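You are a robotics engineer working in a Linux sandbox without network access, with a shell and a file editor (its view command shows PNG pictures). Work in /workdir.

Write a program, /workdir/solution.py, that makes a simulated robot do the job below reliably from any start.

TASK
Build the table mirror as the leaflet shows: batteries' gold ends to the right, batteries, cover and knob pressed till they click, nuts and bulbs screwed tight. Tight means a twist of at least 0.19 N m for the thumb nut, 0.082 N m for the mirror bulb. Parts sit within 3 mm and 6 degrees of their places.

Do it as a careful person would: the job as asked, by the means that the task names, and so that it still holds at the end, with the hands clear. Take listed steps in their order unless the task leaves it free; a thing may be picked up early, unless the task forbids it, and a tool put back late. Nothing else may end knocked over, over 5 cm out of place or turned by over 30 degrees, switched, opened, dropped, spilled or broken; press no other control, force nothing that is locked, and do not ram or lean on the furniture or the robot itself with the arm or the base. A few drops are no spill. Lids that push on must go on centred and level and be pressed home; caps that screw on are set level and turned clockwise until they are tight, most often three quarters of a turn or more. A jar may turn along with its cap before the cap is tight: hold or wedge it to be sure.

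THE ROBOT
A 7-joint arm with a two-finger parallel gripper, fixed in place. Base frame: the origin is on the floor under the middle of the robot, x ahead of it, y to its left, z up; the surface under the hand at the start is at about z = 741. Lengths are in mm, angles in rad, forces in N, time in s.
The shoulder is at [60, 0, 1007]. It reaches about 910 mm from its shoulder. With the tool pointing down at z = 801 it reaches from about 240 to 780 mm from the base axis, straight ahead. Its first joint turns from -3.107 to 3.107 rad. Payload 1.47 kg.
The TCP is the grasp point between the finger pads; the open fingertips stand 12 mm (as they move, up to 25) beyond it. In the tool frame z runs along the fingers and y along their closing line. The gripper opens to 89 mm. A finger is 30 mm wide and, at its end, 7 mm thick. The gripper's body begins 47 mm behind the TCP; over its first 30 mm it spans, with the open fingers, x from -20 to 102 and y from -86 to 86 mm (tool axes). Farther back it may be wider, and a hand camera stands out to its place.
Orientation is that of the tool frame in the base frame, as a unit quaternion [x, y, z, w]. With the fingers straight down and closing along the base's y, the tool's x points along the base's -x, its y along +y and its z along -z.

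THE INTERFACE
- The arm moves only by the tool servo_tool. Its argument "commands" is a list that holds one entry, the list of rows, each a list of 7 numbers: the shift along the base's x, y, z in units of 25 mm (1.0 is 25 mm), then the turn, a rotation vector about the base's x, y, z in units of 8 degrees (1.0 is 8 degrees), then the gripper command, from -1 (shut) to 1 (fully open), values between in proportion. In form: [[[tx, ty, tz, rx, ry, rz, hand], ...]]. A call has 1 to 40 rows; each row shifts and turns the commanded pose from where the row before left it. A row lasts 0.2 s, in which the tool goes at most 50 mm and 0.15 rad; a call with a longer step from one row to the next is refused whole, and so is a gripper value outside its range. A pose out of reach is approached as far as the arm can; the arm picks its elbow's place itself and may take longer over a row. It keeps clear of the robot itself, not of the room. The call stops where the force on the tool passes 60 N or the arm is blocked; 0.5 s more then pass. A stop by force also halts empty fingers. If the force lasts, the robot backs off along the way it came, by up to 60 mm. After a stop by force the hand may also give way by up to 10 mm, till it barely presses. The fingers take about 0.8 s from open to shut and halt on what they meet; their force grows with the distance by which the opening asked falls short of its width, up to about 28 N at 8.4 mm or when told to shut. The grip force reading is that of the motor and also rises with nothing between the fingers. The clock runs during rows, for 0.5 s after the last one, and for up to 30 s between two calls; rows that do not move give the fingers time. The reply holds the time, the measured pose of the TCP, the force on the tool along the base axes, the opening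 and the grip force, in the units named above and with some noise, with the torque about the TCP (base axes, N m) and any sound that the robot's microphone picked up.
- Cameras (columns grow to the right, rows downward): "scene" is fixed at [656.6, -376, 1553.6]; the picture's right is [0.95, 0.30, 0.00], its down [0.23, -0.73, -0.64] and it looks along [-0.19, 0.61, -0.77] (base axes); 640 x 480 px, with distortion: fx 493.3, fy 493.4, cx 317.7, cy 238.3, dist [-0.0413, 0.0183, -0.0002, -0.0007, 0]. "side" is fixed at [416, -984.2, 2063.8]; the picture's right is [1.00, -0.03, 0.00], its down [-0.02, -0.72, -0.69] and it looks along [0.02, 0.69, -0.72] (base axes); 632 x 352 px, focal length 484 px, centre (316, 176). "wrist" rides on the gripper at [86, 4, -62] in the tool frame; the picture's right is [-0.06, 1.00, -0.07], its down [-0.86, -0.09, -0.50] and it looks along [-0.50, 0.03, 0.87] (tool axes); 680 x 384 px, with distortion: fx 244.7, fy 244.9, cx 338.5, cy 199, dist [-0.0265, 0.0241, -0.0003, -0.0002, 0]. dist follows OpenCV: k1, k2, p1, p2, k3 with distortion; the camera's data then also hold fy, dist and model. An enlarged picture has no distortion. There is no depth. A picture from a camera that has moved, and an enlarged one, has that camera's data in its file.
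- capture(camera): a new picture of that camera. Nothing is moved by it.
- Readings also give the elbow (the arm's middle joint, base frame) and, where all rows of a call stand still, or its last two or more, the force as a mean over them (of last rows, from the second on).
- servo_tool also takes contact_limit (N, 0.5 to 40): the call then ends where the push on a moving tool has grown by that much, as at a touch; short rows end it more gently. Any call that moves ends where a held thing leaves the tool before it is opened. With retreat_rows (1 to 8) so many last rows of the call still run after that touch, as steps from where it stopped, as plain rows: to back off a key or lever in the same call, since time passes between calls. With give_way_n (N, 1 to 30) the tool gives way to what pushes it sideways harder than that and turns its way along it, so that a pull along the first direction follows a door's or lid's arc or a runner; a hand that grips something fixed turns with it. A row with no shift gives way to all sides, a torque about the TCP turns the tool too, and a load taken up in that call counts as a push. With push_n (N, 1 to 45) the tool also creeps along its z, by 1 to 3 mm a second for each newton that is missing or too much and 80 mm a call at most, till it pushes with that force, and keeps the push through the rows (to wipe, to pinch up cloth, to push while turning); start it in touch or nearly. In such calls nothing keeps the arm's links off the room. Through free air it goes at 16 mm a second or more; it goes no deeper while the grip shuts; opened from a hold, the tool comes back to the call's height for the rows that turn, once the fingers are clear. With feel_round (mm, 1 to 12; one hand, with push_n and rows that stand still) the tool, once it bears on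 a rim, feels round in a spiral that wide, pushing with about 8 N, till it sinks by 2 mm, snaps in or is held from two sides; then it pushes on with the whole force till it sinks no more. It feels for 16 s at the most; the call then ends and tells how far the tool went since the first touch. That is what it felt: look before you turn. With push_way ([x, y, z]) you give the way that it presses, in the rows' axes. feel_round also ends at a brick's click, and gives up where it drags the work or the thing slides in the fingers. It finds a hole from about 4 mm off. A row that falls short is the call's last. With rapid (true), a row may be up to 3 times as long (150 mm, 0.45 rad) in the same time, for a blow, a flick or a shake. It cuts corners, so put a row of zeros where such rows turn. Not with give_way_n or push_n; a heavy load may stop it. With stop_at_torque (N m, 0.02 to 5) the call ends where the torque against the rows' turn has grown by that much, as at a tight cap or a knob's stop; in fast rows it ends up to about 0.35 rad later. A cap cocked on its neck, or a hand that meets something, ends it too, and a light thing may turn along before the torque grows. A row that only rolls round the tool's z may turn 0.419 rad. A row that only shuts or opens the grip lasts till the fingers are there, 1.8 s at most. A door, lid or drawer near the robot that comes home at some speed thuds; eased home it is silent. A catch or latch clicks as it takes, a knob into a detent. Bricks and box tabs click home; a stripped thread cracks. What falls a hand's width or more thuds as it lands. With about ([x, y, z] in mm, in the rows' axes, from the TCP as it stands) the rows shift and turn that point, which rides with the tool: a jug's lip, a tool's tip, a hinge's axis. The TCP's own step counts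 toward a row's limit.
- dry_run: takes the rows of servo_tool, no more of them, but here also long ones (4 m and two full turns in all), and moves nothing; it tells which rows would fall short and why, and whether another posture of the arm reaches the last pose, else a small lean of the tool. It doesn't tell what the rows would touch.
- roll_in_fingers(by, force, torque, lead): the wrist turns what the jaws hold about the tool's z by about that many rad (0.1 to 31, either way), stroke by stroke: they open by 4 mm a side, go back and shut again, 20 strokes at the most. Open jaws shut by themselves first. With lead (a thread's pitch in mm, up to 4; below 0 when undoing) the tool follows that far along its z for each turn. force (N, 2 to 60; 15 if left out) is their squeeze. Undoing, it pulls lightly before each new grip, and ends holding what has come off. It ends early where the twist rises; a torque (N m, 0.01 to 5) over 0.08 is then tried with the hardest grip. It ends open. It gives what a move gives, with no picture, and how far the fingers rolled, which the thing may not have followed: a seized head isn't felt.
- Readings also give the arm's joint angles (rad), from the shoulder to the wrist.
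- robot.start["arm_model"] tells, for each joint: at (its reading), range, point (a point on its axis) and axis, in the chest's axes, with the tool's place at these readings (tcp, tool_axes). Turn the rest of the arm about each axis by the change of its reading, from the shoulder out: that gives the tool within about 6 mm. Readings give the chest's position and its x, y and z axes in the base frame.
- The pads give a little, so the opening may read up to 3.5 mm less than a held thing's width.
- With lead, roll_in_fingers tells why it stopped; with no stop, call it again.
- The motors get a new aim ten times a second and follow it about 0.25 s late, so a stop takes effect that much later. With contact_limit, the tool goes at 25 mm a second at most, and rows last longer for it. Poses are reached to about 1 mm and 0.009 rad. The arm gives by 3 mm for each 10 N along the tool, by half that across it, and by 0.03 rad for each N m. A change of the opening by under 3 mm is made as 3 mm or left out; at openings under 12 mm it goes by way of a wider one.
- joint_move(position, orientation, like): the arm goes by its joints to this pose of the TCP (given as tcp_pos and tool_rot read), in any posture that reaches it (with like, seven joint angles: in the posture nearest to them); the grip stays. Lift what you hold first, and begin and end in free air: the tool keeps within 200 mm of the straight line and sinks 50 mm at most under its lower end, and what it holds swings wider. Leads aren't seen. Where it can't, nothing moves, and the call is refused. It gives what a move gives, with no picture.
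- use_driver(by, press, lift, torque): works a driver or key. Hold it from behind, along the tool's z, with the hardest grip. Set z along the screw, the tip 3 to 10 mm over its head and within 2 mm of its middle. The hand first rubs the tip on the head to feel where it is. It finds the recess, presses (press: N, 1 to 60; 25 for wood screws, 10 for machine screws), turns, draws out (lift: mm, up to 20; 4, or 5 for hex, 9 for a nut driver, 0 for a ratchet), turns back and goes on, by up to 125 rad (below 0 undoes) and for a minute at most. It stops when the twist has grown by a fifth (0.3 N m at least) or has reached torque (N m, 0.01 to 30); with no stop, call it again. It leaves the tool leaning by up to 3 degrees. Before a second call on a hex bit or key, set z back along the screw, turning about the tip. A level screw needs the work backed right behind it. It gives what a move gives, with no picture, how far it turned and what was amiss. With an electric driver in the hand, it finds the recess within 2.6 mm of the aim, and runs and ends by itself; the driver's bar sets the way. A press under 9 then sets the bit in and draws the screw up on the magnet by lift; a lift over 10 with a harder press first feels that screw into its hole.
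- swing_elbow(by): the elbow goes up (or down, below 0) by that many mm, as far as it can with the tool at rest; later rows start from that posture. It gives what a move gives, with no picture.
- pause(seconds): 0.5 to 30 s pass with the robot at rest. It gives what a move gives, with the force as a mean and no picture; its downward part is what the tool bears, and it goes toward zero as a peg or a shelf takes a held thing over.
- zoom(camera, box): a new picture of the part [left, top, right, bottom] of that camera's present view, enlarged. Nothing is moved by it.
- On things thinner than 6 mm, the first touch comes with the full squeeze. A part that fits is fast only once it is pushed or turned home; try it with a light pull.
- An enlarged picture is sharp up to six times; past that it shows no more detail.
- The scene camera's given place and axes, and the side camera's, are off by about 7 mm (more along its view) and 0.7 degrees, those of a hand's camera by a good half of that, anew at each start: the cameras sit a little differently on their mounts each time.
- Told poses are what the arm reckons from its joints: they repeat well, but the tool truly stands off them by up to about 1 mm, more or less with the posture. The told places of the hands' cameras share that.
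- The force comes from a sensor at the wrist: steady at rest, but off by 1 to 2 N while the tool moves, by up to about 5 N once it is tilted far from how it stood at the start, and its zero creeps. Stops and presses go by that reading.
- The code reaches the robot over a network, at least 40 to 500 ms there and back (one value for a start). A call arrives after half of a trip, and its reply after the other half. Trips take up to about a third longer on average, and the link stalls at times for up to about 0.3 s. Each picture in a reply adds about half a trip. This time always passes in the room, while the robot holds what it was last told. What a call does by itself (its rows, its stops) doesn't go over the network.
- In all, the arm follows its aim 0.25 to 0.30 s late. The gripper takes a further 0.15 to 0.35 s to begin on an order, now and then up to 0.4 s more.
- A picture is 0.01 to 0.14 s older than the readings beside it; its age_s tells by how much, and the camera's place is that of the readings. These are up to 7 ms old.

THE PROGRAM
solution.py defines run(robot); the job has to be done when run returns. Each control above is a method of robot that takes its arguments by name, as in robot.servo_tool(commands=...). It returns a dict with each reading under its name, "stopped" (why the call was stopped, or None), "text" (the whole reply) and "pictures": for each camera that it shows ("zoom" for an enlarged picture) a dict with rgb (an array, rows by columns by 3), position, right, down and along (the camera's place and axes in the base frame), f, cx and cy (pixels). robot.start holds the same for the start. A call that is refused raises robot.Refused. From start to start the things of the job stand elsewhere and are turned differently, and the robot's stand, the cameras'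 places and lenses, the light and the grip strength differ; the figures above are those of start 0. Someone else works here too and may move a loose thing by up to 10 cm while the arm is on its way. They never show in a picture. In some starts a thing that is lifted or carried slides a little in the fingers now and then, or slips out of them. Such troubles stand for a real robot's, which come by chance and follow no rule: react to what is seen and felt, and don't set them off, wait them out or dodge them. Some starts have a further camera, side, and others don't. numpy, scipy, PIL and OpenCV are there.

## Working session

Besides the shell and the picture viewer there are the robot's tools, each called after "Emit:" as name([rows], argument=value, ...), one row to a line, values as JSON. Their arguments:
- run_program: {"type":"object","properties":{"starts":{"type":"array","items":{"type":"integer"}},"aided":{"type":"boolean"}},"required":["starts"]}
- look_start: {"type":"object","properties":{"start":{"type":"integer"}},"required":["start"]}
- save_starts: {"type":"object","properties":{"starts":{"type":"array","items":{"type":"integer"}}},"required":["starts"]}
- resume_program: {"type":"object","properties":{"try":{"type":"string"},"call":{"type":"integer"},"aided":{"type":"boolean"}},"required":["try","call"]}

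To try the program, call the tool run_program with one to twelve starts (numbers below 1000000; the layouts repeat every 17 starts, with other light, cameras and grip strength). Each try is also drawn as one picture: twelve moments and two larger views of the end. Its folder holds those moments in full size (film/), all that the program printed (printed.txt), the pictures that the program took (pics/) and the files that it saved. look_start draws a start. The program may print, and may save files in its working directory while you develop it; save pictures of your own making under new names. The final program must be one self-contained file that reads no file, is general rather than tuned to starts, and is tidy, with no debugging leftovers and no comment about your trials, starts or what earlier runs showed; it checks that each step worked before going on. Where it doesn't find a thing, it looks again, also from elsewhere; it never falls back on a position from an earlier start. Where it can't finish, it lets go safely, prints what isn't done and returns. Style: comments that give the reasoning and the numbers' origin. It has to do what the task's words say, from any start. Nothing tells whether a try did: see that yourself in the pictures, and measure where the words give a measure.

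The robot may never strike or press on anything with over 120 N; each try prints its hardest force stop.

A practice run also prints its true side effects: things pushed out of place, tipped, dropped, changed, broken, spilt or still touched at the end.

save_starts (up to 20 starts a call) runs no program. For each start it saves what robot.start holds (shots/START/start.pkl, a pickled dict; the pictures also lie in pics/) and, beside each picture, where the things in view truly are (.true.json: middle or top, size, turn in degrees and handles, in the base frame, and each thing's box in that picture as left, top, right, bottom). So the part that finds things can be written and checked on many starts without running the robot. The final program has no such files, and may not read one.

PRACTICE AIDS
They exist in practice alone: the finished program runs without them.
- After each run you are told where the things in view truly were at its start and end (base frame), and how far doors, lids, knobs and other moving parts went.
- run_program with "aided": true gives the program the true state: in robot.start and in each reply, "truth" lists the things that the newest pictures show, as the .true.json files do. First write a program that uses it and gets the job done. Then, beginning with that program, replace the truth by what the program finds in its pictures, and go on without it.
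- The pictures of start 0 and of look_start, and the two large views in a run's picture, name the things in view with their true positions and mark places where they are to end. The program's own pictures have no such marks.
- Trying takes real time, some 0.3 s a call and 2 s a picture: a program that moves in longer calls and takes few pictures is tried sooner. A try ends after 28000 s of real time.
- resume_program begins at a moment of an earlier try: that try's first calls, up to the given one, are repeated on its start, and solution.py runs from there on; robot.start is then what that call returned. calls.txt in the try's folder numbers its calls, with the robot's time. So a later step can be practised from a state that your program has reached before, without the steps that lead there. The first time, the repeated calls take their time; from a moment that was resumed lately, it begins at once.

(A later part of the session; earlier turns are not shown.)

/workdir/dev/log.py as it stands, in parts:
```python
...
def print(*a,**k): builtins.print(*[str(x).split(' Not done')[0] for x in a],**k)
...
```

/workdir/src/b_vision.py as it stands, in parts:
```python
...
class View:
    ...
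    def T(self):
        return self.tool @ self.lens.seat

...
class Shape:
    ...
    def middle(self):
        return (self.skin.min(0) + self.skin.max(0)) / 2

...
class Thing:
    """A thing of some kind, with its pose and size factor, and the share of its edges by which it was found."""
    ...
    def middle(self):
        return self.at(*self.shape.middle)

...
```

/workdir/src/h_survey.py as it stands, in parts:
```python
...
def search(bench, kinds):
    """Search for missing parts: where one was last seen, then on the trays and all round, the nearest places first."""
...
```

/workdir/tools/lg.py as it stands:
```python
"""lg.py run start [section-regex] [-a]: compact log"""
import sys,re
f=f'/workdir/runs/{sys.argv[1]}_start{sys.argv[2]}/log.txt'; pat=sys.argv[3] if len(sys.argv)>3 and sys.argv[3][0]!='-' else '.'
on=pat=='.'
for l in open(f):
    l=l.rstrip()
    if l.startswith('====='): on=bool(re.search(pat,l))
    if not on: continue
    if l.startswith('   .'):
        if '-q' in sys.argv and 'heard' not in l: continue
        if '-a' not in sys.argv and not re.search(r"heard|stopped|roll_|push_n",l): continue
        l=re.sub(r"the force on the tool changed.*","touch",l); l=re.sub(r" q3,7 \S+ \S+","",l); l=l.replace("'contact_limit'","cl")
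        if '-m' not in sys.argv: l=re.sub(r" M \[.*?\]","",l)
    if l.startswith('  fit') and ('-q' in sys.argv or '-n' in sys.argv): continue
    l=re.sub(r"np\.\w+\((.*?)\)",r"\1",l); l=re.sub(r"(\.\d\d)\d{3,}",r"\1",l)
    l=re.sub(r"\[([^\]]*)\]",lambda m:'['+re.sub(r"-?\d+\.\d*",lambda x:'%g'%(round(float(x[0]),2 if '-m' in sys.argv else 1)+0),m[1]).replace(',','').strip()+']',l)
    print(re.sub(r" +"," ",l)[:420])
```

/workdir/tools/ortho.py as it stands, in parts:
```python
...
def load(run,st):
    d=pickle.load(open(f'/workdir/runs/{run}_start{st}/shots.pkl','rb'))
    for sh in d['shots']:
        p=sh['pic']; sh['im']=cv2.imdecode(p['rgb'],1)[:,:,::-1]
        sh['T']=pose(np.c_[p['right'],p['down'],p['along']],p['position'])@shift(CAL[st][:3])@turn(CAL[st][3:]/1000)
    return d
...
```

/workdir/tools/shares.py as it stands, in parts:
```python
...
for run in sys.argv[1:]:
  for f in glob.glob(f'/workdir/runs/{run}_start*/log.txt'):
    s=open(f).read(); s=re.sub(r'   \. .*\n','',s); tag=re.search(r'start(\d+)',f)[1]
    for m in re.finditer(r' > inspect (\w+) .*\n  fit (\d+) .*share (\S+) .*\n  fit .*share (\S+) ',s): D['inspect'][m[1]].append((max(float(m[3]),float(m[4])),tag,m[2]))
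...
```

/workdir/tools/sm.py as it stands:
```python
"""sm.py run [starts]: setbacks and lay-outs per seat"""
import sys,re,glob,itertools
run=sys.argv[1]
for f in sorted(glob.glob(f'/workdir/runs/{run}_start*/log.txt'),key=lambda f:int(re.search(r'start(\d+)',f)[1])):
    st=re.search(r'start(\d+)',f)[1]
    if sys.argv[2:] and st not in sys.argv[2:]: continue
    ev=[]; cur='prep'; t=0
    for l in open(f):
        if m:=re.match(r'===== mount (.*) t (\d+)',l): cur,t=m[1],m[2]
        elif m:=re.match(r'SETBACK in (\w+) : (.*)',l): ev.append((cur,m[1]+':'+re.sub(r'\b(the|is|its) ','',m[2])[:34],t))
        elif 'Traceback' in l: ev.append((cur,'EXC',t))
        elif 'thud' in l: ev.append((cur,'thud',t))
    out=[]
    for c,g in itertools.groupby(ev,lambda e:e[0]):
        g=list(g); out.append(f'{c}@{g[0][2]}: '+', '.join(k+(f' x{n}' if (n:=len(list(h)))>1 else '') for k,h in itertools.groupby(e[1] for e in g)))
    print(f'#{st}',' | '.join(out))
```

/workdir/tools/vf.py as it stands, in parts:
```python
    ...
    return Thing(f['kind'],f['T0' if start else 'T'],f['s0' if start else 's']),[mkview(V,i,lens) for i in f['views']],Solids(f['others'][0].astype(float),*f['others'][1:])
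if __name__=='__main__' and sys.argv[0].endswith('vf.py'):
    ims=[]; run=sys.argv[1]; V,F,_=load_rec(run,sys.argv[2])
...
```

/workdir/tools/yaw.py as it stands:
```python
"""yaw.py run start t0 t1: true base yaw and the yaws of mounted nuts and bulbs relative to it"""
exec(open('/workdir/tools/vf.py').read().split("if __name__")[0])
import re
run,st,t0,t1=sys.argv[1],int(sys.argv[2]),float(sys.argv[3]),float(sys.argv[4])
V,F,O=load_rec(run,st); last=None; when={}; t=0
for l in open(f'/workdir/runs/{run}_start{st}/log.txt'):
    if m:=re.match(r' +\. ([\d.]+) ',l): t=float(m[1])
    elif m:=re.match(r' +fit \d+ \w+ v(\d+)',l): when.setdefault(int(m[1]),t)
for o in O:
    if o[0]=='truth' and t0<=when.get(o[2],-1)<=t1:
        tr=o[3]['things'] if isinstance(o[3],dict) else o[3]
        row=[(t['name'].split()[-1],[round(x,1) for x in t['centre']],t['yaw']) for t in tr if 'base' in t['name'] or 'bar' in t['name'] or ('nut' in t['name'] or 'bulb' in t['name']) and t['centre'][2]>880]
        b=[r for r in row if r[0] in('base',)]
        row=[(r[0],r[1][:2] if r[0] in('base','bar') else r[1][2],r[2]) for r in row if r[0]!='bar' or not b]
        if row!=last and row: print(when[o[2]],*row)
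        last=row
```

Emit:
run_program(starts=[64,68,69,70,71,72,73,75,78,79,82], aided=true)

```text
start 64: the program ran to its end; ended at 2589 s after 1914 calls; force stops 0; side effects: none; picture: runs/022_start64/film.png
truly, at the start (base frame, mm): table mirror base middle [449.0, -69.0, 833.0], turned -80.0 degrees; grooved pillar middle [415.0, 301.0, 805.0], turned -102.0 degrees; grooved pillar middle [398.0, 161.0, 805.0], turned -110.0 degrees; mirror pane middle [469.0, 242.0, 802.0], turned 87.0 degrees; light bar middle [310.0, 260.0, 761.0], turned -92.0 degrees; brush cup middle [417.0, -486.0, 766.0], turned -169.0 degrees; battery middle [401.0, -311.0, 744.0], turned 13.0 degrees; battery middle [357.0, -331.0, 744.0], turned 97.0 degrees; battery cover middle [403.0, -404.0, 745.0], turned -128.0 degrees; thumb nut middle [474.0, -317.0, 745.0], turned 63.0 degrees; thumb nut middle [485.0, -484.0, 745.0], turned -79.0 degrees; mirror bulb middle [530.0, -297.0, 773.0], turned -134.0 degrees; mirror bulb middle [541.0, -375.0, 773.0], turned -160.0 degrees; mirror bulb middle [643.0, -493.0, 745.0], turned 0.0 degrees; dimmer knob middle [496.0, -354.0, 746.0], turned -98.0 degrees; bulb and battery tray middle [463.0, -385.0, 742.0], turned -83.0 degrees
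truly, at the end (base frame, mm): table mirror base middle [469.0, -64.0, 833.0], turned -91.0 degrees; grooved pillar middle [514.0, -168.0, 833.0], turned 89.0 degrees; grooved pillar middle [517.0, 39.0, 833.0], turned -91.0 degrees; mirror pane middle [516.0, -63.0, 835.0], turned 89.0 degrees; light bar middle [515.0, -64.0, 916.0], turned -91.0 degrees; brush cup middle [439.0, 26.0, 793.0], turned 136.0 degrees; battery middle [456.0, -63.0, 753.0], turned -91.0 degrees; battery middle [427.0, -63.0, 752.0], turned -91.0 degrees; battery cover middle [442.0, -63.0, 772.0], turned -91.0 degrees; thumb nut middle [517.0, 41.0, 925.0], turned -76.0 degrees; thumb nut middle [514.0, -169.0, 925.0], turned -127.0 degrees; mirror bulb middle [516.0, -9.0, 952.0], turned 143.0 degrees; mirror bulb middle [515.0, -64.0, 952.0], turned 113.0 degrees; mirror bulb middle [514.0, -119.0, 955.0], turned 159.0 degrees; dimmer knob middle [436.0, -152.0, 774.0], turned 93.0 degrees; bulb and battery tray middle [463.0, -385.0, 742.0], turned -83.0 degrees
gave up right bulb
The table mirror is built.

start 68: the program ran to its end; ended at 2112 s after 889 calls; force stops 0; side effects: none; picture: runs/022_start68/film.png
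truly, at the start (base frame, mm): table mirror base middle [430.0, 304.0, 832.0], turned -53.0 degrees; grooved pillar middle [130.0, 511.0, 807.0], turned -56.0 degrees; grooved pillar middle [181.0, 430.0, 807.0], turned -35.0 degrees; mirror pane middle [206.0, 534.0, 804.0], turned 133.0 degrees; light bar middle [110.0, 436.0, 767.0], turned 125.0 degrees; brush cup middle [643.0, -76.0, 772.0], turned 48.0 degrees; battery middle [539.0, 30.0, 756.0], turned 138.0 degrees; battery middle [506.0, -12.0, 752.0], turned 51.0 degrees; battery cover middle [576.0, -31.0, 752.0], turned -140.0 degrees; thumb nut middle [558.0, 80.0, 752.0], turned 104.0 degrees; thumb nut middle [600.0, 47.0, 752.0], turned -142.0 degrees; mirror bulb middle [605.0, 103.0, 778.0], turned 74.0 degrees; mirror bulb middle [672.0, 111.0, 754.0], turned -133.0 degrees; mirror bulb middle [710.0, 8.0, 778.0], turned 150.0 degrees; dimmer knob middle [697.0, -45.0, 754.0], turned 176.0 degrees; bulb and battery tray middle [610.0, 3.0, 750.0], turned -42.0 degrees
truly, at the end (base frame, mm): table mirror base middle [430.0, 305.0, 832.0], turned -52.0 degrees; grooved pillar middle [520.0, 258.0, 832.0], turned 127.0 degrees; grooved pillar middle [406.0, 404.0, 832.0], turned -52.0 degrees; mirror pane middle [462.0, 332.0, 834.0], turned 128.0 degrees; light bar middle [463.0, 331.0, 907.0], turned 128.0 degrees; brush cup middle [358.0, 351.0, 796.0], turned -153.0 degrees; battery middle [421.0, 298.0, 759.0], turned -53.0 degrees; battery middle [400.0, 282.0, 759.0], turned -52.0 degrees; battery cover middle [410.0, 290.0, 777.0], turned -53.0 degrees; thumb nut middle [404.0, 405.0, 915.0], turned 155.0 degrees; thumb nut middle [520.0, 256.0, 915.0], turned -164.0 degrees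; mirror bulb middle [433.0, 370.0, 938.0], turned -142.0 degrees; mirror bulb middle [493.0, 292.0, 938.0], turned -14.0 degrees; mirror bulb middle [463.0, 331.0, 938.0], turned -61.0 degrees; dimmer knob middle [457.0, 224.0, 779.0], turned -51.0 degrees; table mirror leaflet middle [788.0, 339.0, 874.0], turned -54.0 degrees
The table mirror is built.

start 69: the program ran to its end; ended at 2194 s after 1029 calls; force stops 0; side effects: none; picture: runs/022_start69/film.png
truly, at the start (base frame, mm): table mirror base middle [447.0, 401.0, 845.0], turned -40.0 degrees; grooved pillar middle [89.0, 646.0, 817.0], turned -54.0 degrees; grooved pillar middle [236.0, 575.0, 817.0], turned -57.0 degrees; mirror pane middle [206.0, 666.0, 814.0], turned 143.0 degrees; light bar middle [104.0, 549.0, 771.0], turned 133.0 degrees; brush cup middle [741.0, 73.0, 777.0], turned -11.0 degrees; battery middle [619.0, 307.0, 755.0], turned -126.0 degrees; battery middle [578.0, 162.0, 755.0], turned -96.0 degrees; battery cover middle [645.0, 146.0, 755.0], turned -87.0 degrees; thumb nut middle [751.0, 207.0, 755.0], turned -66.0 degrees; thumb nut middle [690.0, 220.0, 755.0], turned -180.0 degrees; mirror bulb middle [659.0, 303.0, 784.0], turned 90.0 degrees; mirror bulb middle [730.0, 262.0, 784.0], turned -144.0 degrees; mirror bulb middle [811.0, 163.0, 762.0], turned -60.0 degrees; dimmer knob middle [617.0, 234.0, 756.0], turned -47.0 degrees
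truly, at the end (base frame, mm): table mirror base middle [448.0, 401.0, 845.0], turned -40.0 degrees; grooved pillar middle [559.0, 369.0, 845.0], turned 140.0 degrees; grooved pillar middle [397.0, 506.0, 845.0], turned -41.0 degrees; mirror pane middle [478.0, 437.0, 847.0], turned -40.0 degrees; light bar middle [478.0, 437.0, 931.0], turned -40.0 degrees; brush cup middle [357.0, 436.0, 805.0], turned 65.0 degrees; battery middle [440.0, 391.0, 762.0], turned -40.0 degrees; battery middle [420.0, 368.0, 762.0], turned -40.0 degrees; battery cover middle [430.0, 379.0, 783.0], turned -40.0 degrees; thumb nut middle [561.0, 368.0, 940.0], turned -129.0 degrees; thumb nut middle [396.0, 507.0, 940.0], turned 164.0 degrees; mirror bulb middle [435.0, 473.0, 967.0], turned -5.0 degrees; mirror bulb middle [478.0, 437.0, 967.0], turned 138.0 degrees; mirror bulb middle [521.0, 400.0, 967.0], turned 64.0 degrees; dimmer knob middle [497.0, 317.0, 785.0], turned 134.0 degrees; bulb and battery tray middle [689.0, 192.0, 752.0], turned -30.0 degrees
The table mirror is built.

start 70: the program ran to its end; ended at 1961 s after 914 calls; force stops 0; side effects: none; picture: runs/022_start70/film.png
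truly, at the start (base frame, mm): table mirror base middle [530.0, 241.0, 829.0], turned -53.0 degrees; grooved pillar middle [295.0, 495.0, 804.0], turned -55.0 degrees; grooved pillar middle [344.0, 395.0, 804.0], turned -41.0 degrees; mirror pane middle [384.0, 487.0, 800.0], turned 125.0 degrees; light bar middle [267.0, 418.0, 762.0], turned 115.0 degrees; brush cup middle [692.0, -158.0, 767.0], turned -74.0 degrees; battery middle [624.0, 8.0, 750.0], turned 121.0 degrees; battery middle [676.0, -10.0, 746.0], turned 142.0 degrees; battery cover middle [659.0, -87.0, 746.0], turned 77.0 degrees; thumb nut middle [646.0, 48.0, 746.0], turned 175.0 degrees; thumb nut middle [726.0, -66.0, 746.0], turned 155.0 degrees; mirror bulb middle [683.0, 18.0, 753.0], turned -103.0 degrees; mirror bulb middle [750.0, -2.0, 773.0], turned 30.0 degrees; mirror bulb middle [815.0, -103.0, 770.0], turned -24.0 degrees; dimmer knob middle [760.0, -95.0, 748.0], turned 9.0 degrees; bulb and battery tray middle [687.0, -40.0, 744.0], turned -59.0 degrees
truly, at the end (base frame, mm): table mirror base middle [530.0, 242.0, 829.0], turned -53.0 degrees; grooved pillar middle [623.0, 191.0, 829.0], turned 126.0 degrees; grooved pillar middle [507.0, 345.0, 829.0], turned -53.0 degrees; mirror pane middle [566.0, 267.0, 831.0], turned 127.0 degrees; light bar middle [565.0, 268.0, 908.0], turned 127.0 degrees; brush cup middle [456.0, 291.0, 792.0], turned 65.0 degrees; battery middle [521.0, 234.0, 753.0], turned -53.0 degrees; battery middle [499.0, 218.0, 753.0], turned -53.0 degrees; battery cover middle [510.0, 226.0, 772.0], turned 127.0 degrees; thumb nut middle [506.0, 346.0, 916.0], turned 135.0 degrees; thumb nut middle [624.0, 189.0, 916.0], turned 65.0 degrees; mirror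 bulb middle [596.0, 227.0, 941.0], turned 12.0 degrees; mirror bulb middle [534.0, 309.0, 941.0], turned 160.0 degrees; mirror bulb middle [565.0, 268.0, 941.0], turned 136.0 degrees; dimmer knob middle [557.0, 157.0, 774.0], turned -166.0 degrees; table mirror leaflet middle [888.0, 228.0, 867.0], turned -62.0 degrees
The table mirror is built.

start 71: the program ran to its end; ended at 1890 s after 899 calls; force stops 0; side effects: none; picture: runs/022_start71/film.png
truly, at the start (base frame, mm): table mirror base middle [424.0, -83.0, 841.0], turned -108.0 degrees; grooved pillar middle [504.0, 281.0, 815.0], turned -106.0 degrees; grooved pillar middle [448.0, 152.0, 815.0], turned -91.0 degrees; mirror pane middle [553.0, 183.0, 811.0], turned 74.0 degrees; light bar middle [395.0, 219.0, 771.0], turned 80.0 degrees; brush cup middle [259.0, -470.0, 776.0], turned 85.0 degrees; battery middle [311.0, -303.0, 755.0], turned -26.0 degrees; battery middle [267.0, -292.0, 759.0], turned 76.0 degrees; battery cover middle [260.0, -391.0, 755.0], turned 2.0 degrees; thumb nut middle [374.0, -277.0, 755.0], turned -118.0 degrees; thumb nut middle [369.0, -359.0, 755.0], turned 98.0 degrees; mirror bulb middle [417.0, -329.0, 782.0], turned 171.0 degrees; mirror bulb middle [399.0, -404.0, 782.0], turned -12.0 degrees; mirror bulb middle [380.0, -479.0, 782.0], turned 32.0 degrees; dimmer knob middle [332.0, -461.0, 756.0], turned 154.0 degrees; bulb and battery tray middle [323.0, -386.0, 753.0], turned -104.0 degrees
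truly, at the end (base frame, mm): table mirror base middle [425.0, -80.0, 841.0], turned -107.0 degrees; grooved pillar middle [438.0, -191.0, 841.0], turned 73.0 degrees; grooved pillar middle [498.0, 4.0, 841.0], turned -109.0 degrees; mirror pane middle [468.0, -92.0, 843.0], turned 73.0 degrees; light bar middle [468.0, -93.0, 924.0], turned 72.0 degrees; brush cup middle [422.0, 14.0, 803.0], turned -144.0 degrees; battery middle [385.0, -67.0, 762.0], turned -107.0 degrees; battery middle [413.0, -76.0, 762.0], turned -108.0 degrees; battery cover middle [399.0, -72.0, 782.0], turned 73.0 degrees; thumb nut middle [499.0, 5.0, 932.0], turned 152.0 degrees; thumb nut middle [437.0, -192.0, 932.0], turned 24.0 degrees; mirror bulb middle [485.0, -42.0, 958.0], turned 174.0 degrees; mirror bulb middle [468.0, -93.0, 958.0], turned -2.0 degrees; mirror bulb middle [452.0, -144.0, 958.0], turned 41.0 degrees; dimmer knob middle [369.0, -154.0, 783.0], turned -1.0 degrees; table mirror leaflet middle [637.0, -337.0, 875.0], turned -90.0 degrees
The table mirror is built.

start 72: the program ran to its end; ended at 1956 s after 996 calls; force stops 0; side effects: none; picture: runs/022_start72/film.png
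truly, at the start (base frame, mm): table mirror base middle [453.0, 282.0, 837.0], turned -67.0 degrees; grooved pillar middle [203.0, 588.0, 809.0], turned -64.0 degrees; grooved pillar middle [291.0, 459.0, 809.0], turned -49.0 degrees; mirror pane middle [327.0, 575.0, 806.0], turned 125.0 degrees; light bar middle [198.0, 497.0, 763.0], turned 129.0 degrees; brush cup middle [612.0, -128.0, 769.0], turned -50.0 degrees; battery middle [544.0, 39.0, 751.0], turned -54.0 degrees; battery middle [647.0, 28.0, 747.0], turned -73.0 degrees; battery cover middle [551.0, -42.0, 747.0], turned 22.0 degrees; thumb nut middle [558.0, 103.0, 747.0], turned 154.0 degrees; thumb nut middle [685.0, -41.0, 747.0], turned 88.0 degrees; mirror bulb middle [598.0, 140.0, 772.0], turned -77.0 degrees; mirror bulb middle [729.0, 102.0, 748.0], turned 29.0 degrees; mirror bulb middle [741.0, -67.0, 754.0], turned 120.0 degrees; dimmer knob middle [663.0, -90.0, 748.0], turned -3.0 degrees; bulb and battery tray middle [618.0, -6.0, 745.0], turned -54.0 degrees
truly, at the end (base frame, mm): table mirror base middle [453.0, 282.0, 837.0], turned -67.0 degrees; grooved pillar middle [538.0, 204.0, 837.0], turned 113.0 degrees; grooved pillar middle [456.0, 397.0, 837.0], turned -67.0 degrees; mirror pane middle [497.0, 300.0, 839.0], turned -67.0 degrees; light bar middle [497.0, 301.0, 922.0], turned 113.0 degrees; brush cup middle [388.0, 353.0, 797.0], turned 118.0 degrees; battery middle [441.0, 277.0, 754.0], turned -66.0 degrees; battery middle [414.0, 265.0, 754.0], turned -67.0 degrees; battery cover middle [427.0, 271.0, 775.0], turned 113.0 degrees; thumb nut middle [454.0, 399.0, 931.0], turned -160.0 degrees; thumb nut middle [538.0, 202.0, 931.0], turned -45.0 degrees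; mirror bulb middle [475.0, 352.0, 958.0], turned -119.0 degrees; mirror bulb middle [497.0, 301.0, 958.0], turned 108.0 degrees; mirror bulb middle [518.0, 250.0, 958.0], turned -171.0 degrees; dimmer knob middle [459.0, 186.0, 777.0], turned 7.0 degrees; bulb and battery tray middle [618.0, -6.0, 745.0], turned -54.0 degrees
The table mirror is built.

start 73: the program ran to its end; ended at 1879 s after 891 calls; force stops 0; side effects: none; picture: runs/022_start73/film.png
truly, at the start (base frame, mm): table mirror base middle [327.0, 448.0, 836.0], turned -19.0 degrees; grooved pillar middle [-16.0, 638.0, 810.0], turned -36.0 degrees; grooved pillar middle [73.0, 585.0, 810.0], turned -38.0 degrees; mirror pane middle [79.0, 682.0, 807.0], turned 146.0 degrees; light bar middle [-4.0, 559.0, 767.0], turned 155.0 degrees; brush cup middle [616.0, 141.0, 772.0], turned 13.0 degrees; battery middle [479.0, 243.0, 755.0], turned 152.0 degrees; battery middle [453.0, 195.0, 751.0], turned -133.0 degrees; battery cover middle [542.0, 177.0, 751.0], turned 25.0 degrees; thumb nut middle [625.0, 239.0, 751.0], turned -129.0 degrees; thumb nut middle [571.0, 249.0, 751.0], turned 36.0 degrees; mirror bulb middle [495.0, 360.0, 758.0], turned -41.0 degrees; mirror bulb middle [596.0, 301.0, 778.0], turned 162.0 degrees; mirror bulb middle [710.0, 274.0, 775.0], turned 104.0 degrees; dimmer knob middle [498.0, 297.0, 753.0], turned -65.0 degrees; table mirror leaflet middle [588.0, 539.0, 872.0], turned -39.0 degrees
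truly, at the end (base frame, mm): table mirror base middle [327.0, 449.0, 836.0], turned -19.0 degrees; grooved pillar middle [436.0, 458.0, 836.0], turned 162.0 degrees; grooved pillar middle [247.0, 523.0, 836.0], turned -19.0 degrees; mirror pane middle [342.0, 491.0, 838.0], turned 161.0 degrees; light bar middle [342.0, 491.0, 917.0], turned 161.0 degrees; brush cup middle [236.0, 447.0, 798.0], turned 158.0 degrees; battery middle [323.0, 437.0, 758.0], turned -19.0 degrees; battery middle [314.0, 410.0, 758.0], turned -19.0 degrees; battery cover middle [319.0, 424.0, 778.0], turned -19.0 degrees; thumb nut middle [438.0, 458.0, 926.0], turned -170.0 degrees; thumb nut middle [246.0, 523.0, 926.0], turned -28.0 degrees; mirror bulb middle [392.0, 474.0, 951.0], turned -153.0 degrees; mirror bulb middle [292.0, 508.0, 951.0], turned -126.0 degrees; mirror bulb middle [342.0, 491.0, 951.0], turned -176.0 degrees; dimmer knob middle [399.0, 392.0, 779.0], turned 139.0 degrees; table mirror leaflet middle [588.0, 539.0, 872.0], turned -39.0 degrees
The table mirror is built.

start 75: the program ran to its end; ended at 2160 s after 1051 calls; force stops 0; side effects: none; picture: runs/022_start75/film.png
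truly, at the start (base frame, mm): table mirror base middle [441.0, 287.0, 839.0], turned -126.0 degrees; grooved pillar middle [106.0, 571.0, 812.0], turned -30.0 degrees; grooved pillar middle [231.0, 507.0, 812.0], turned -46.0 degrees; mirror pane middle [207.0, 597.0, 809.0], turned 139.0 degrees; light bar middle [104.0, 493.0, 769.0], turned -39.0 degrees; brush cup middle [687.0, 28.0, 774.0], turned -116.0 degrees; battery middle [503.0, 165.0, 753.0], turned 37.0 degrees; battery middle [621.0, -19.0, 753.0], turned -140.0 degrees; battery cover middle [556.0, 34.0, 753.0], turned -120.0 degrees; thumb nut middle [566.0, 163.0, 753.0], turned 21.0 degrees; thumb nut middle [578.0, 94.0, 753.0], turned 74.0 degrees; mirror bulb middle [629.0, 56.0, 759.0], turned -74.0 degrees; mirror bulb middle [648.0, 134.0, 780.0], turned -145.0 degrees; mirror bulb middle [713.0, 108.0, 777.0], turned -35.0 degrees; dimmer knob middle [634.0, 21.0, 755.0], turned -62.0 degrees; table mirror leaflet middle [737.0, 413.0, 873.0], turned -45.0 degrees
truly, at the end (base frame, mm): table mirror base middle [441.0, 287.0, 839.0], turned -126.0 degrees; grooved pillar middle [419.0, 180.0, 839.0], turned 54.0 degrees; grooved pillar middle [537.0, 341.0, 839.0], turned -126.0 degrees; mirror pane middle [478.0, 261.0, 841.0], turned 54.0 degrees; light bar middle [478.0, 260.0, 920.0], turned -126.0 degrees; brush cup middle [468.0, 376.0, 800.0], turned -31.0 degrees; battery middle [431.0, 294.0, 760.0], turned -125.0 degrees; battery middle [408.0, 311.0, 760.0], turned -125.0 degrees; battery cover middle [420.0, 303.0, 780.0], turned -126.0 degrees; thumb nut middle [538.0, 343.0, 929.0], turned 29.0 degrees; thumb nut middle [418.0, 178.0, 929.0], turned 7.0 degrees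; mirror bulb middle [446.0, 217.0, 954.0], turned -6.0 degrees; mirror bulb middle [509.0, 303.0, 954.0], turned -156.0 degrees; mirror bulb middle [478.0, 260.0, 954.0], turned -50.0 degrees; dimmer knob middle [365.0, 235.0, 781.0], turned -53.0 degrees
The table mirror is built.

start 78: the program ran to its end; ended at 1663 s after 919 calls; force stops 0; side effects: none; picture: runs/022_start78/film.png
truly, at the start (base frame, mm): table mirror base middle [500.0, -73.0, 824.0], turned -103.0 degrees; grooved pillar middle [425.0, 293.0, 799.0], turned -83.0 degrees; grooved pillar middle [407.0, 209.0, 799.0], turned -91.0 degrees; mirror pane middle [486.0, 261.0, 796.0], turned 93.0 degrees; light bar middle [355.0, 250.0, 757.0], turned 84.0 degrees; brush cup middle [375.0, -474.0, 762.0], turned -104.0 degrees; battery middle [390.0, -296.0, 742.0], turned -7.0 degrees; battery middle [337.0, -300.0, 746.0], turned 95.0 degrees; battery cover middle [361.0, -381.0, 742.0], turned 167.0 degrees; thumb nut middle [418.0, -267.0, 742.0], turned -160.0 degrees; thumb nut middle [442.0, -356.0, 742.0], turned 80.0 degrees; mirror bulb middle [483.0, -288.0, 768.0], turned -131.0 degrees; mirror bulb middle [525.0, -360.0, 776.0], turned -97.0 degrees; mirror bulb middle [535.0, -460.0, 776.0], turned -112.0 degrees; dimmer knob middle [433.0, -449.0, 744.0], turned -84.0 degrees; bulb and battery tray middle [417.0, -367.0, 740.0], turned -85.0 degrees
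truly, at the end (base frame, mm): table mirror base middle [505.0, -73.0, 824.0], turned -101.0 degrees; grooved pillar middle [529.0, -175.0, 824.0], turned 79.0 degrees; grooved pillar middle [566.0, 12.0, 824.0], turned -101.0 degrees; mirror pane middle [547.0, -83.0, 826.0], turned 79.0 degrees; light bar middle [547.0, -81.0, 902.0], turned 79.0 degrees; brush cup middle [492.0, 14.0, 788.0], turned 12.0 degrees; battery middle [494.0, -71.0, 749.0], turned -100.0 degrees; battery middle [467.0, -66.0, 749.0], turned -100.0 degrees; battery cover middle [480.0, -68.0, 768.0], turned -100.0 degrees; thumb nut middle [566.0, 15.0, 910.0], turned 38.0 degrees; thumb nut middle [529.0, -177.0, 910.0], turned -63.0 degrees; mirror bulb middle [557.0, -31.0, 934.0], turned 72.0 degrees; mirror bulb middle [547.0, -81.0, 934.0], turned 107.0 degrees; mirror bulb middle [537.0, -131.0, 934.0], turned 86.0 degrees; dimmer knob middle [461.0, -149.0, 769.0], turned 48.0 degrees; bulb and battery tray middle [417.0, -367.0, 740.0], turned -85.0 degrees
The table mirror is built.

start 79: the program ran to its end; ended at 2205 s after 1012 calls; force stops 0; side effects: none; picture: runs/022_start79/film.png
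truly, at the start (base frame, mm): table mirror base middle [494.0, 230.0, 847.0], turned -52.0 degrees; grooved pillar middle [234.0, 475.0, 820.0], turned -54.0 degrees; grooved pillar middle [276.0, 377.0, 820.0], turned -71.0 degrees; mirror pane middle [305.0, 467.0, 817.0], turned 121.0 degrees; light bar middle [199.0, 396.0, 778.0], turned 109.0 degrees; brush cup middle [641.0, -175.0, 783.0], turned 25.0 degrees; battery middle [563.0, -26.0, 762.0], turned -133.0 degrees; battery middle [673.0, -83.0, 762.0], turned 131.0 degrees; battery cover middle [585.0, -110.0, 762.0], turned 43.0 degrees; thumb nut middle [726.0, -129.0, 762.0], turned 23.0 degrees; thumb nut middle [651.0, -14.0, 762.0], turned -143.0 degrees; mirror bulb middle [670.0, 137.0, 763.0], turned 53.0 degrees; mirror bulb middle [693.0, -9.0, 789.0], turned 65.0 degrees; mirror bulb middle [767.0, -103.0, 786.0], turned -43.0 degrees; dimmer knob middle [575.0, 39.0, 763.0], turned -71.0 degrees; bulb and battery tray middle [637.0, -60.0, 760.0], turned -47.0 degrees
truly, at the end (base frame, mm): table mirror base middle [495.0, 229.0, 847.0], turned -53.0 degrees; grooved pillar middle [590.0, 176.0, 847.0], turned 126.0 degrees; grooved pillar middle [471.0, 335.0, 847.0], turned -52.0 degrees; mirror pane middle [532.0, 255.0, 849.0], turned 127.0 degrees; light bar middle [531.0, 255.0, 927.0], turned 127.0 degrees; brush cup middle [419.0, 280.0, 809.0], turned 169.0 degrees; battery middle [485.0, 222.0, 770.0], turned -54.0 degrees; battery middle [462.0, 205.0, 769.0], turned -53.0 degrees; battery cover middle [474.0, 213.0, 788.0], turned 126.0 degrees; thumb nut middle [591.0, 174.0, 936.0], turned -102.0 degrees; thumb nut middle [470.0, 337.0, 936.0], turned 78.0 degrees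; mirror bulb middle [563.0, 213.0, 961.0], turned -47.0 degrees; mirror bulb middle [499.0, 297.0, 961.0], turned -167.0 degrees; mirror bulb middle [531.0, 255.0, 961.0], turned 87.0 degrees; dimmer knob middle [522.0, 142.0, 790.0], turned -151.0 degrees; table mirror leaflet middle [844.0, 248.0, 882.0], turned -60.0 degrees
The table mirror is built.

start 82: the program ran to its end; ended at 1789 s after 797 calls; force stops 0; side effects: none; picture: runs/022_start82/film.png
truly, at the start (base frame, mm): table mirror base middle [445.0, 454.0, 836.0], turned -19.0 degrees; grooved pillar middle [123.0, 646.0, 810.0], turned -46.0 degrees; grooved pillar middle [189.0, 534.0, 810.0], turned -63.0 degrees; mirror pane middle [231.0, 643.0, 807.0], turned 118.0 degrees; light bar middle [117.0, 578.0, 769.0], turned 122.0 degrees; brush cup middle [657.0, 83.0, 774.0], turned 22.0 degrees; battery middle [549.0, 202.0, 758.0], turned 141.0 degrees; battery middle [521.0, 169.0, 754.0], turned 72.0 degrees; battery cover middle [589.0, 118.0, 754.0], turned 57.0 degrees; thumb nut middle [565.0, 233.0, 754.0], turned -92.0 degrees; thumb nut middle [604.0, 207.0, 754.0], turned 101.0 degrees; mirror bulb middle [613.0, 281.0, 780.0], turned 160.0 degrees; mirror bulb middle [670.0, 235.0, 780.0], turned -177.0 degrees; mirror bulb middle [759.0, 162.0, 777.0], turned -84.0 degrees; dimmer knob middle [688.0, 139.0, 755.0], turned -40.0 degrees; bulb and battery tray middle [623.0, 179.0, 752.0], turned -39.0 degrees
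truly, at the end (base frame, mm): table mirror base middle [445.0, 454.0, 836.0], turned -19.0 degrees; grooved pillar middle [549.0, 464.0, 836.0], turned 161.0 degrees; grooved pillar middle [370.0, 525.0, 836.0], turned -19.0 degrees; mirror pane middle [460.0, 494.0, 837.0], turned 161.0 degrees; light bar middle [459.0, 494.0, 913.0], turned -19.0 degrees; brush cup middle [358.0, 454.0, 799.0], turned -122.0 degrees; battery middle [442.0, 443.0, 761.0], turned -19.0 degrees; battery middle [433.0, 418.0, 761.0], turned -18.0 degrees; battery cover middle [437.0, 431.0, 780.0], turned 161.0 degrees; thumb nut middle [367.0, 526.0, 921.0], turned 34.0 degrees; thumb nut middle [551.0, 463.0, 921.0], turned -59.0 degrees; mirror bulb middle [411.0, 510.0, 945.0], turned -158.0 degrees; mirror bulb middle [459.0, 494.0, 945.0], turned -134.0 degrees; mirror bulb middle [507.0, 478.0, 945.0], turned -15.0 degrees; dimmer knob middle [514.0, 400.0, 781.0], turned -56.0 degrees; table mirror leaflet middle [738.0, 540.0, 875.0], turned -44.0 degrees
The table mirror is built.
```

```bash
cd /workdir; rm -rf tmp/src_022; cp -r src tmp/src_022; python3 tools/sm.py 022; awk '/===== mount right bulb/{f=1} f' runs/022_start64/log.txt | grep -E '=====|roll_|stop_at_torque|< offset|< lower|SETB' | sed -E "s/q3,7 [-0-9.]+ [-0-9.]+//; s/'force': 28, //; s/the twist at the wrist rose to the torque asked for/TWIST/; s/ +/ /g; s/err \[[^]]*\]//; s/([0-9]\.[0-9]{2})[0-9]+/\1/g; s/, 'lead': [-0-9.]+//" | cut -c1-200 | head -24
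```

```text
#64 right bulb@1242: screw:right bulb does not screw down, inspect:bulb no longer where it was x3, mount:no bulb to be found, inspect:bulb no longer where it was, mount:no bulb to be found, inspect:bulb no longer where it was x2, mount:no bulb to be found | cup@2449: mount:stopped in row 4: held thing left 
#68 
#69 front battery@277: inspect:battery no longer where it was | cover@428: take:cover has been moved, inspect:cover no longer where it was | light bar@743: take:bar caught
#70 
#71 knob@1755: take:knob has been moved, inspect:knob no longer where it was
#72 right nut@894: take:nut has been moved, inspect:nut no longer where it was
#73 
#75 right bulb@1657: mount:bulb cannot be gripped as it must 
#78 right nut@807: take:nut has been moved, inspect:nut no longer where it was
#79 pane@577: lower:pane has missed grooves
#82 
===== mount right bulb t 1242.4
 < offset [ 372.87 -174.07 89.3 ] cpu 0.0
 < offset [ 304.18 -170.54 89.32] cpu 0.0
 < offset [ 308.6 -170.64 89.33] cpu 0.0
 < offset [ 308.94 -170.37 89.36] cpu 0.0
 < offset [ 299.63 -182.1 0. ] cpu 0.0
 < lower (True, array([ 50.85, 43.43, 184.91])) cpu 0.0
 < offset [1.35 6.74 0. ] cpu 0.0
 . 1451.8 roll_ {'by': 6.28, 'torque': 0.11} [514.0, -118.4, 977.4]  F [ 1.18 -0.5 0.99] M [0.04, 0.16, 0.0] w 42.0 0.1 fingers rolled: 6.28 | strokes: 4
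SETBACK in screw : the right bulb does not screw down
===== mount right bulb t 1460.5
SETBACK in inspect : the bulb is no longer where it was
===== mount right bulb t 1469.5
SETBACK in inspect : the bulb is no longer where it was
SETBACK in inspect : the bulb is no longer where it was
SETBACK in mount : no bulb is to be found
===== mount right bulb t 1797.8
SETBACK in inspect : the bulb is no longer where it was
SETBACK in mount : no bulb is to be found
===== mount right bulb t 2126.6
SETBACK in inspect : the bulb is no longer where it was
SETBACK in inspect : the bulb is no longer where it was
SETBACK in mount : no bulb is to be found
===== mount cup t 2449.0
```

```bash
cd /workdir && awk '/===== mount left bulb/{f=1} f' runs/022_start64/log.txt | grep -E '> screw|> check_seat|> inspect|fit [0-9]+ bulb v[0-9]+\+[123] r [46] ' | sed -E 's/ +/ /g; s/turn.*//' | cut -c1-150 | grep -A7 '> screw' | head -40; python3 tools/lg.py 022 79 'pane' -n | cut -c1-200 | grep -vE '^ > ' | head -20
```

```text
 > screw left bulb bulb t 1034.3
 fit 455 bulb v203+1 r 4 share 0.73 at [484.57 -7.73 957.19] moved [-0.52 -0.21 -2.24] 
 fit 456 bulb v204+1 r 4 share 0.76 at [484.66 -7.69 954.22] moved [ 0.09 0.04 -2.97] 
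 fit 457 bulb v205+1 r 4 share 0.59 at [485.58 -7.15 953.39] moved [ 0.92 0.54 -0.83] 
 > check_seat left bulb bulb t 1119.0
 fit 459 bulb v208+1 r 4 share 0.70 at [485.74 -7. 952.78] moved [-0.06 0.18 0.34] 
 > inspect bulb t 1121.9
 fit 460 bulb v209+2 r 6 share 0.95 at [ 540.12 -376.37 773.72] moved [-0.28 -0.13 -0.59] 
--
 > screw middle bulb bulb t 1155.2
 fit 577 bulb v221+1 r 4 share 0.87 at [493.91 -61.33 957.42] moved [-0.82 -0.31 -1.91] 
 fit 578 bulb v222+1 r 4 share 0.86 at [494.06 -61.33 954.35] moved [ 0.15 0. -3.07] 
 fit 579 bulb v223+1 r 4 share 0.60 at [495.22 -61.11 953.4 ] moved [ 1.16 0.22 -0.95] 
 > check_seat middle bulb bulb t 1240.3
 fit 581 bulb v226+1 r 4 share 0.72 at [495.69 -60.85 952.78] moved [-0.11 0.29 0.35] 
 > inspect bulb t 1242.4
 fit 582 bulb v227+2 r 6 share 0.93 at [ 641.94 -494.37 746.03] moved [-0.2 -0.13 0.39] 
--
 > screw right bulb bulb t 1418.2
 fit 726 bulb v259+1 r 4 share 0.20 at [ 503.97 -114.11 957.78] moved [ 0.23 -0.1 -1.39] 
 > inspect bulb t 1460.5
 fit 732 bulb v264+2 r 6 share 0.13 at [ 507.98 -113.11 957.18] moved [ 4.01 1. -0.6 ] 
 fit 733 bulb v264+2 r 6 share 0.13 at [ 507.89 -112.95 956.91] moved [ 3.91 1.16 -0.87] 
 > inspect bulb t 1508.0
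 fit 751 bulb v294+2 r 6 share 0.05 at [541.17 40.71 773.46] moved [-5.29 -1.48 1.99] 
 fit 752 bulb v294+2 r 6 share 0.04 at [541.23 41. 772.51] moved [-5.22 -1.18 1.04] 
===== mount pane t 577.0
 < offset [306.2 -32.1 7.4] cpu 0.0
 < plan_move ('cost 0.05 g0.00 w4 open 16 part 10 tilt 0 0', array([0 0 97.2])) cpu 0.0
 < look_in_hand (array([0.1 -0.1 55.3]), array([-0.1 -0.2 -57.3])) cpu 0.0
 < track_base (True, array([495.5 229.2 749]), -52.20) cpu 0.1
 . 620.7 servo 40 {cl: 6} [530.5 255.9 1031.3] err [0 0 0] F [-0.7 -0.1 1.8] w 4.1 25.8 stopped in row 16: touch
 < look_in_hand (array([0.5 -0.1 55.6]), array([-0.1 -0.3 -57.3])) cpu 0.0
SETBACK in lower : the pane has missed the grooves
 < look_in_hand (array([0.3 -0.1 53.1]), array([-0.1 -0.3 -57.3])) cpu 0.0
 . 640.0 servo 22 {cl: 3} [306.4 466 896.7] err [0 0 0] F [-0.9 -0.2 1] w 4.1 26.0 stopped in row 7: touch
 < track_base (True, array([496.4 227.2 749]), -52.04) cpu 0.1
===== mount pane t 645.9
 < offset [307.8 -31.9 7.6] cpu 0.0
 < plan_move ('cost 0.01 g0.00 w4 open 16 part 10 tilt 0 0', array([0 0 97.2])) cpu 0.0
 < look_in_hand (array([-0.2 -0.3 57.4]), array([-0.1 -0.2 -57.3])) cpu 0.1
 < track_base (True, array([495.4 229.3 749]), -52.13) cpu 0.1
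 . 692.8 servo 18 {cl: 6} [531.1 256.9 906.1] err [0 0 0] F [-0.9 -0.2 1.7] w 4.1 25.7 stopped in row 18: touch
 < lower (True, array([0.2 44.1 36.6])) cpu 0.0
 < track_base (True, array([495 229.4 749]), -52.01) cpu 0.1
 < offset [1.2 -0.1 1.1] cpu 0.0
```

```bash
cd /workdir && awk '$1=="." && $2>1405 && $2<1462' runs/022_start64/log.txt | sed -E "s/ +/ /g" | cut -c1-230; python3 tools/yaw.py 022 64 1230 1470 | cut -c1-60 | uniq -f1 | head; grep '< track_base' runs/022_start64/log.txt | sed -E 's/.*array\(\[([^]]*)\]\), np.float64\((-?[0-9]+\.[0-9]).*/\1 \2/' | tr '\n' ';' | sed 's/ \+/ /g' | cut -c1-1500
```

```text
 . 1405.9 joint [494.0, -98.4, 1067.4] err [ 73.34 304.27 0.29] F [ 1.6 -0.5 1.5] M [0.08, 0.2, -0.01] w 28.8 28.0 q3,7 0.01 0.85 
 . 1408.1 servo 4 [494.7, -97.6, 1009.9] err [ 0.34 -0.25 -0.29] F [ 1.1 -0.4 1.7] M [0.07, 0.13, -0.01] w 28.8 27.7 q3,7 0.01 0.852 
 . 1410.8 servo 2 [494.2, -97.4, 1058.0] err [-0.16 -0.05 0.1 ] F [ 1.2 -0.5 1.4] M [0.07, 0.17, -0.01] w 28.8 28.0 q3,7 0.009 0.852 
 . 1411.7 joint [496.7, -100.9, 1058.1] err [ 2.34 -3.55 0.2 ] F [ 1.2 -0.5 1.3] M [0.05, 0.14, 0.0] w 28.8 27.7 q3,7 -0.012 0.806 
 . 1413.0 servo 3 [496.5, -100.4, 1007.7] err [ 0.29 -0.11 -0.2 ] F [ 1.4 -0.3 1.8] M [0.03, 0.17, 0.0] w 28.8 28.0 q3,7 -0.012 0.801 
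 . 1416.3 servo 5 [505.4, -118.1, 993.5] err [-0.1 -0.69 -0.19] F [ 1.4 -0.3 1.8] M [0.03, 0.18, 0.0] w 28.8 28.2 q3,7 -0.03 0.768 
 . 1418.2 servo 9 {'contact_limit': 6} [505.2, -116.9, 979.8] err [0. 0. 0.] F [-1.2 0.9 3.4] M [0.07, 0.18, 0.01] w 28.8 28.1 q3,7 -0.03 0.768 stopped in row 7: the force on the tool changed by as much as was asked; the commanded
 . 1451.8 roll_ {'by': 6.283185307179586, 'force': 28, 'torque': 0.11, 'lead': 2.75} [514.0, -118.4, 977.4] err [ 8.5 -0.99 -2.4 ] F [ 1.18 -0.5 0.99] M [0.04, 0.16, 0.0] w 42.0 0.1 q3,7 -0.073 0.77 fingers rolled: 6.283 | strokes
 . 1453.4 servo 4 [514.0, -118.4, 977.4] err [0. 0. 0.] F [ 1.27 -0.45 1.58] M [0.05, 0.16, 0.0] w 42.0 0.0 q3,7 -0.073 0.77 
 . 1455.1 servo 5 [513.4, -118.7, 1017.1] err [-0.6 -0.3 -0.3] F [ 1.4 -0.3 1.4] M [0.04, 0.17, 0.0] w 42.0 0.1 q3,7 -0.075 0.775 
 . 1456.5 servo 2 [513.4, -118.5, 1042.7] err [-0.6 -0.1 0.3] F [ 1.4 -0.5 1.3] M [0.07, 0.16, -0.01] w 42.0 0.0 q3,7 -0.075 0.778 
 . 1458.2 joint [523.3, -86.0, 1118.1] err [ 9.3 32.4 75.7] F [1.7 0.3 1.6] M [0.02, 0.32, -0.04] w 42.0 0.0 q3,7 -0.007 -0.014 
 . 1460.5 joint [528.6, 53.4, 1118.7] err [ 5.19 139.94 0.53] F [ 1.7 -0.1 1.7] M [0.01, 0.31, 0.01] w 42.0 0.1 q3,7 0.003 -0.014 
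1242.4 ('base', [450.0, -67.0], -81.0) ('nut', 925.0, -66.0)
1451.8 ('base', [468.0, -63.0], -90.0) ('nut', 925.0, -75.0)
448.53, -69.49, 732.04 -80.4;448.7 , -70. , 732.04 -80.4;448.9 , -70.14, 732.04 -80.4;448.68, -70.3 , 732.04 -80.4;448.72, -70.02, 732.04 -80.5;448.65, -70.17, 732.04 -80.4;448.68, -70.2 , 732.04 -80.4;448.49, -70.28, 732.04 -80.4;448.65, -70.31, 732.04 -80.4;448.77, -70.67, 732.04 -80.4;448.69, -70.39, 732.04 -80.5;448.95, -70.45, 732.04 -80.4;448.3 , -70.37, 732.04 -80.4;448.36, -70.34, 732.04 -80.4;448.3 , -70.26, 732.04 -80.4;448.73, -70.08, 732.04 -80.4;448.64, -70.22, 732.04 -80.5;448.26, -70.12, 732.04 -80.4;448.58, -69.76, 732.04 -80.5;449.42, -69.69, 732.04 -80.3;448.33, -70.05, 732.04 -80.3;448.41, -69.69, 732.04 -80.3;448.99, -69.27, 732.04 -80.3;449.1 , -69.12, 732.04 -80.3;449.1 , -68.67, 732.04 -80.5;449.34, -68.77, 732.04 -80.5;449.14, -68.61, 732.04 -80.5;450.09, -68.19, 732.04 -81.2;450.35, -67.91, 732.04 -81.2;450.45, -68.16, 732.04 -81.2;467.24, -62.16, 732.04 -90.0;467.8 , -63.59, 732.04 -90.1;467.37, -62.88, 732.04 -90.1;467.02, -63.59, 732.04 -89.9;466.14, -64.17, 732.04 -90.2;466.84, -64.41, 732.04 -90.2;468.12, -62.76, 732.04 -90.2;469.41, -63.62, 732.04 -90.8;469.22, -63.26, 732.04 -90.8;469.34, -64.22, 732.04 -90.8;469.55, -64.48, 732.04 -90.8;469.29, -64.24, 732.04 -90.8;
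```

```bash
cd /workdir && cat > tools/panex.py <<'EOF'
"""pane: error along its length at the pick, in the hand, and the base's error along its x"""
exec(open('/workdir/tools/vf.py').read().split("if __name__")[0])
import re,glob
for run in sys.argv[1:]:
  for f in sorted(glob.glob(f'/workdir/runs/{run}_start*/log.txt')):
    st=int(re.search(r'start(\d+)',f)[1]); TR={}; FT=[]
    with open(f.replace('log.txt','rec.pkl'),'rb') as p:
        while True:
            try: o=pickle.load(p)
            except Exception: break
            if o[0]=='truth': TR[o[2]]=o[3]
            if o[0]=='fit': FT.append(o[2])
    out=[]; after=False
    for d in FT:
        k=d['kind']
        if k=='pane' and (len(d['views'])==3 or d['about'] is not None and len(d['views'])==1 and np.ndim(d['args'][2]) and d['args'][2][0]==0.004) or k=='base' and after:
            ts=[t for t in TR.get(d['views'][-1],[]) if t['name'].endswith(k)]
            if not ts: continue
            th=Thing(k,d['T'],d['s']); ax=th.T[:3,0]*np.sign(-th.T[1,0]+th.T[0,0])
            e=(th.middle-ts[0]['centre'])@ax
            lab='B' if k=='base' else 'pick' if len(d['views'])==3 else 'h'
            if lab!='h' or not after: out.append('%s %.1f'%(lab,e)+(' z%.1f (%.2f)'%(th.middle[2]-ts[0]['centre'][2],d['share']) if k=='pane' else ''))
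            after=lab=='h'
    print(run,st,' '.join(out[:8]))
EOF
python3 tools/panex.py 022
```

```text
022 64 pick 0.6 z-0.7 (0.82) h 1.1 z-3.0 (0.83) B 1.3
022 68 pick -0.6 z-0.3 (0.87) h -0.3 z-3.7 (0.67) B -0.5
022 69 pick 0.8 z-0.3 (0.96) h 1.3 z0.3 (0.93) B 1.3
022 70 pick 0.1 z0.4 (0.90) h -0.2 z2.2 (0.92) B 0.2
022 71 pick -0.9 z0.1 (0.84) h -0.0 z2.8 (0.81) B -0.8
022 72 pick -0.1 z-1.4 (0.97) h -1.0 z-0.5 (0.95) B 0.2
022 73 pick 0.8 z-0.6 (0.90) h 0.5 z-1.5 (0.92) B 0.6
022 75 pick 1.3 z-0.4 (0.92) h 0.1 z1.0 (0.80) B 0.0
022 78 pick -0.4 z-0.3 (0.91) h 0.5 z0.5 (0.93) B -0.6
022 79 pick 1.6 z-1.5 (0.90) h -0.5 z1.3 (0.93) B 1.0 h -0.3 z1.4 (0.96) B 3.0 pick 1.2 z-1.2 (0.91) h 1.3 z-0.4 (0.84) B 0.8
022 82 pick -0.6 z0.7 (0.91) h -1.1 z-0.1 (0.94) B -0.6
```

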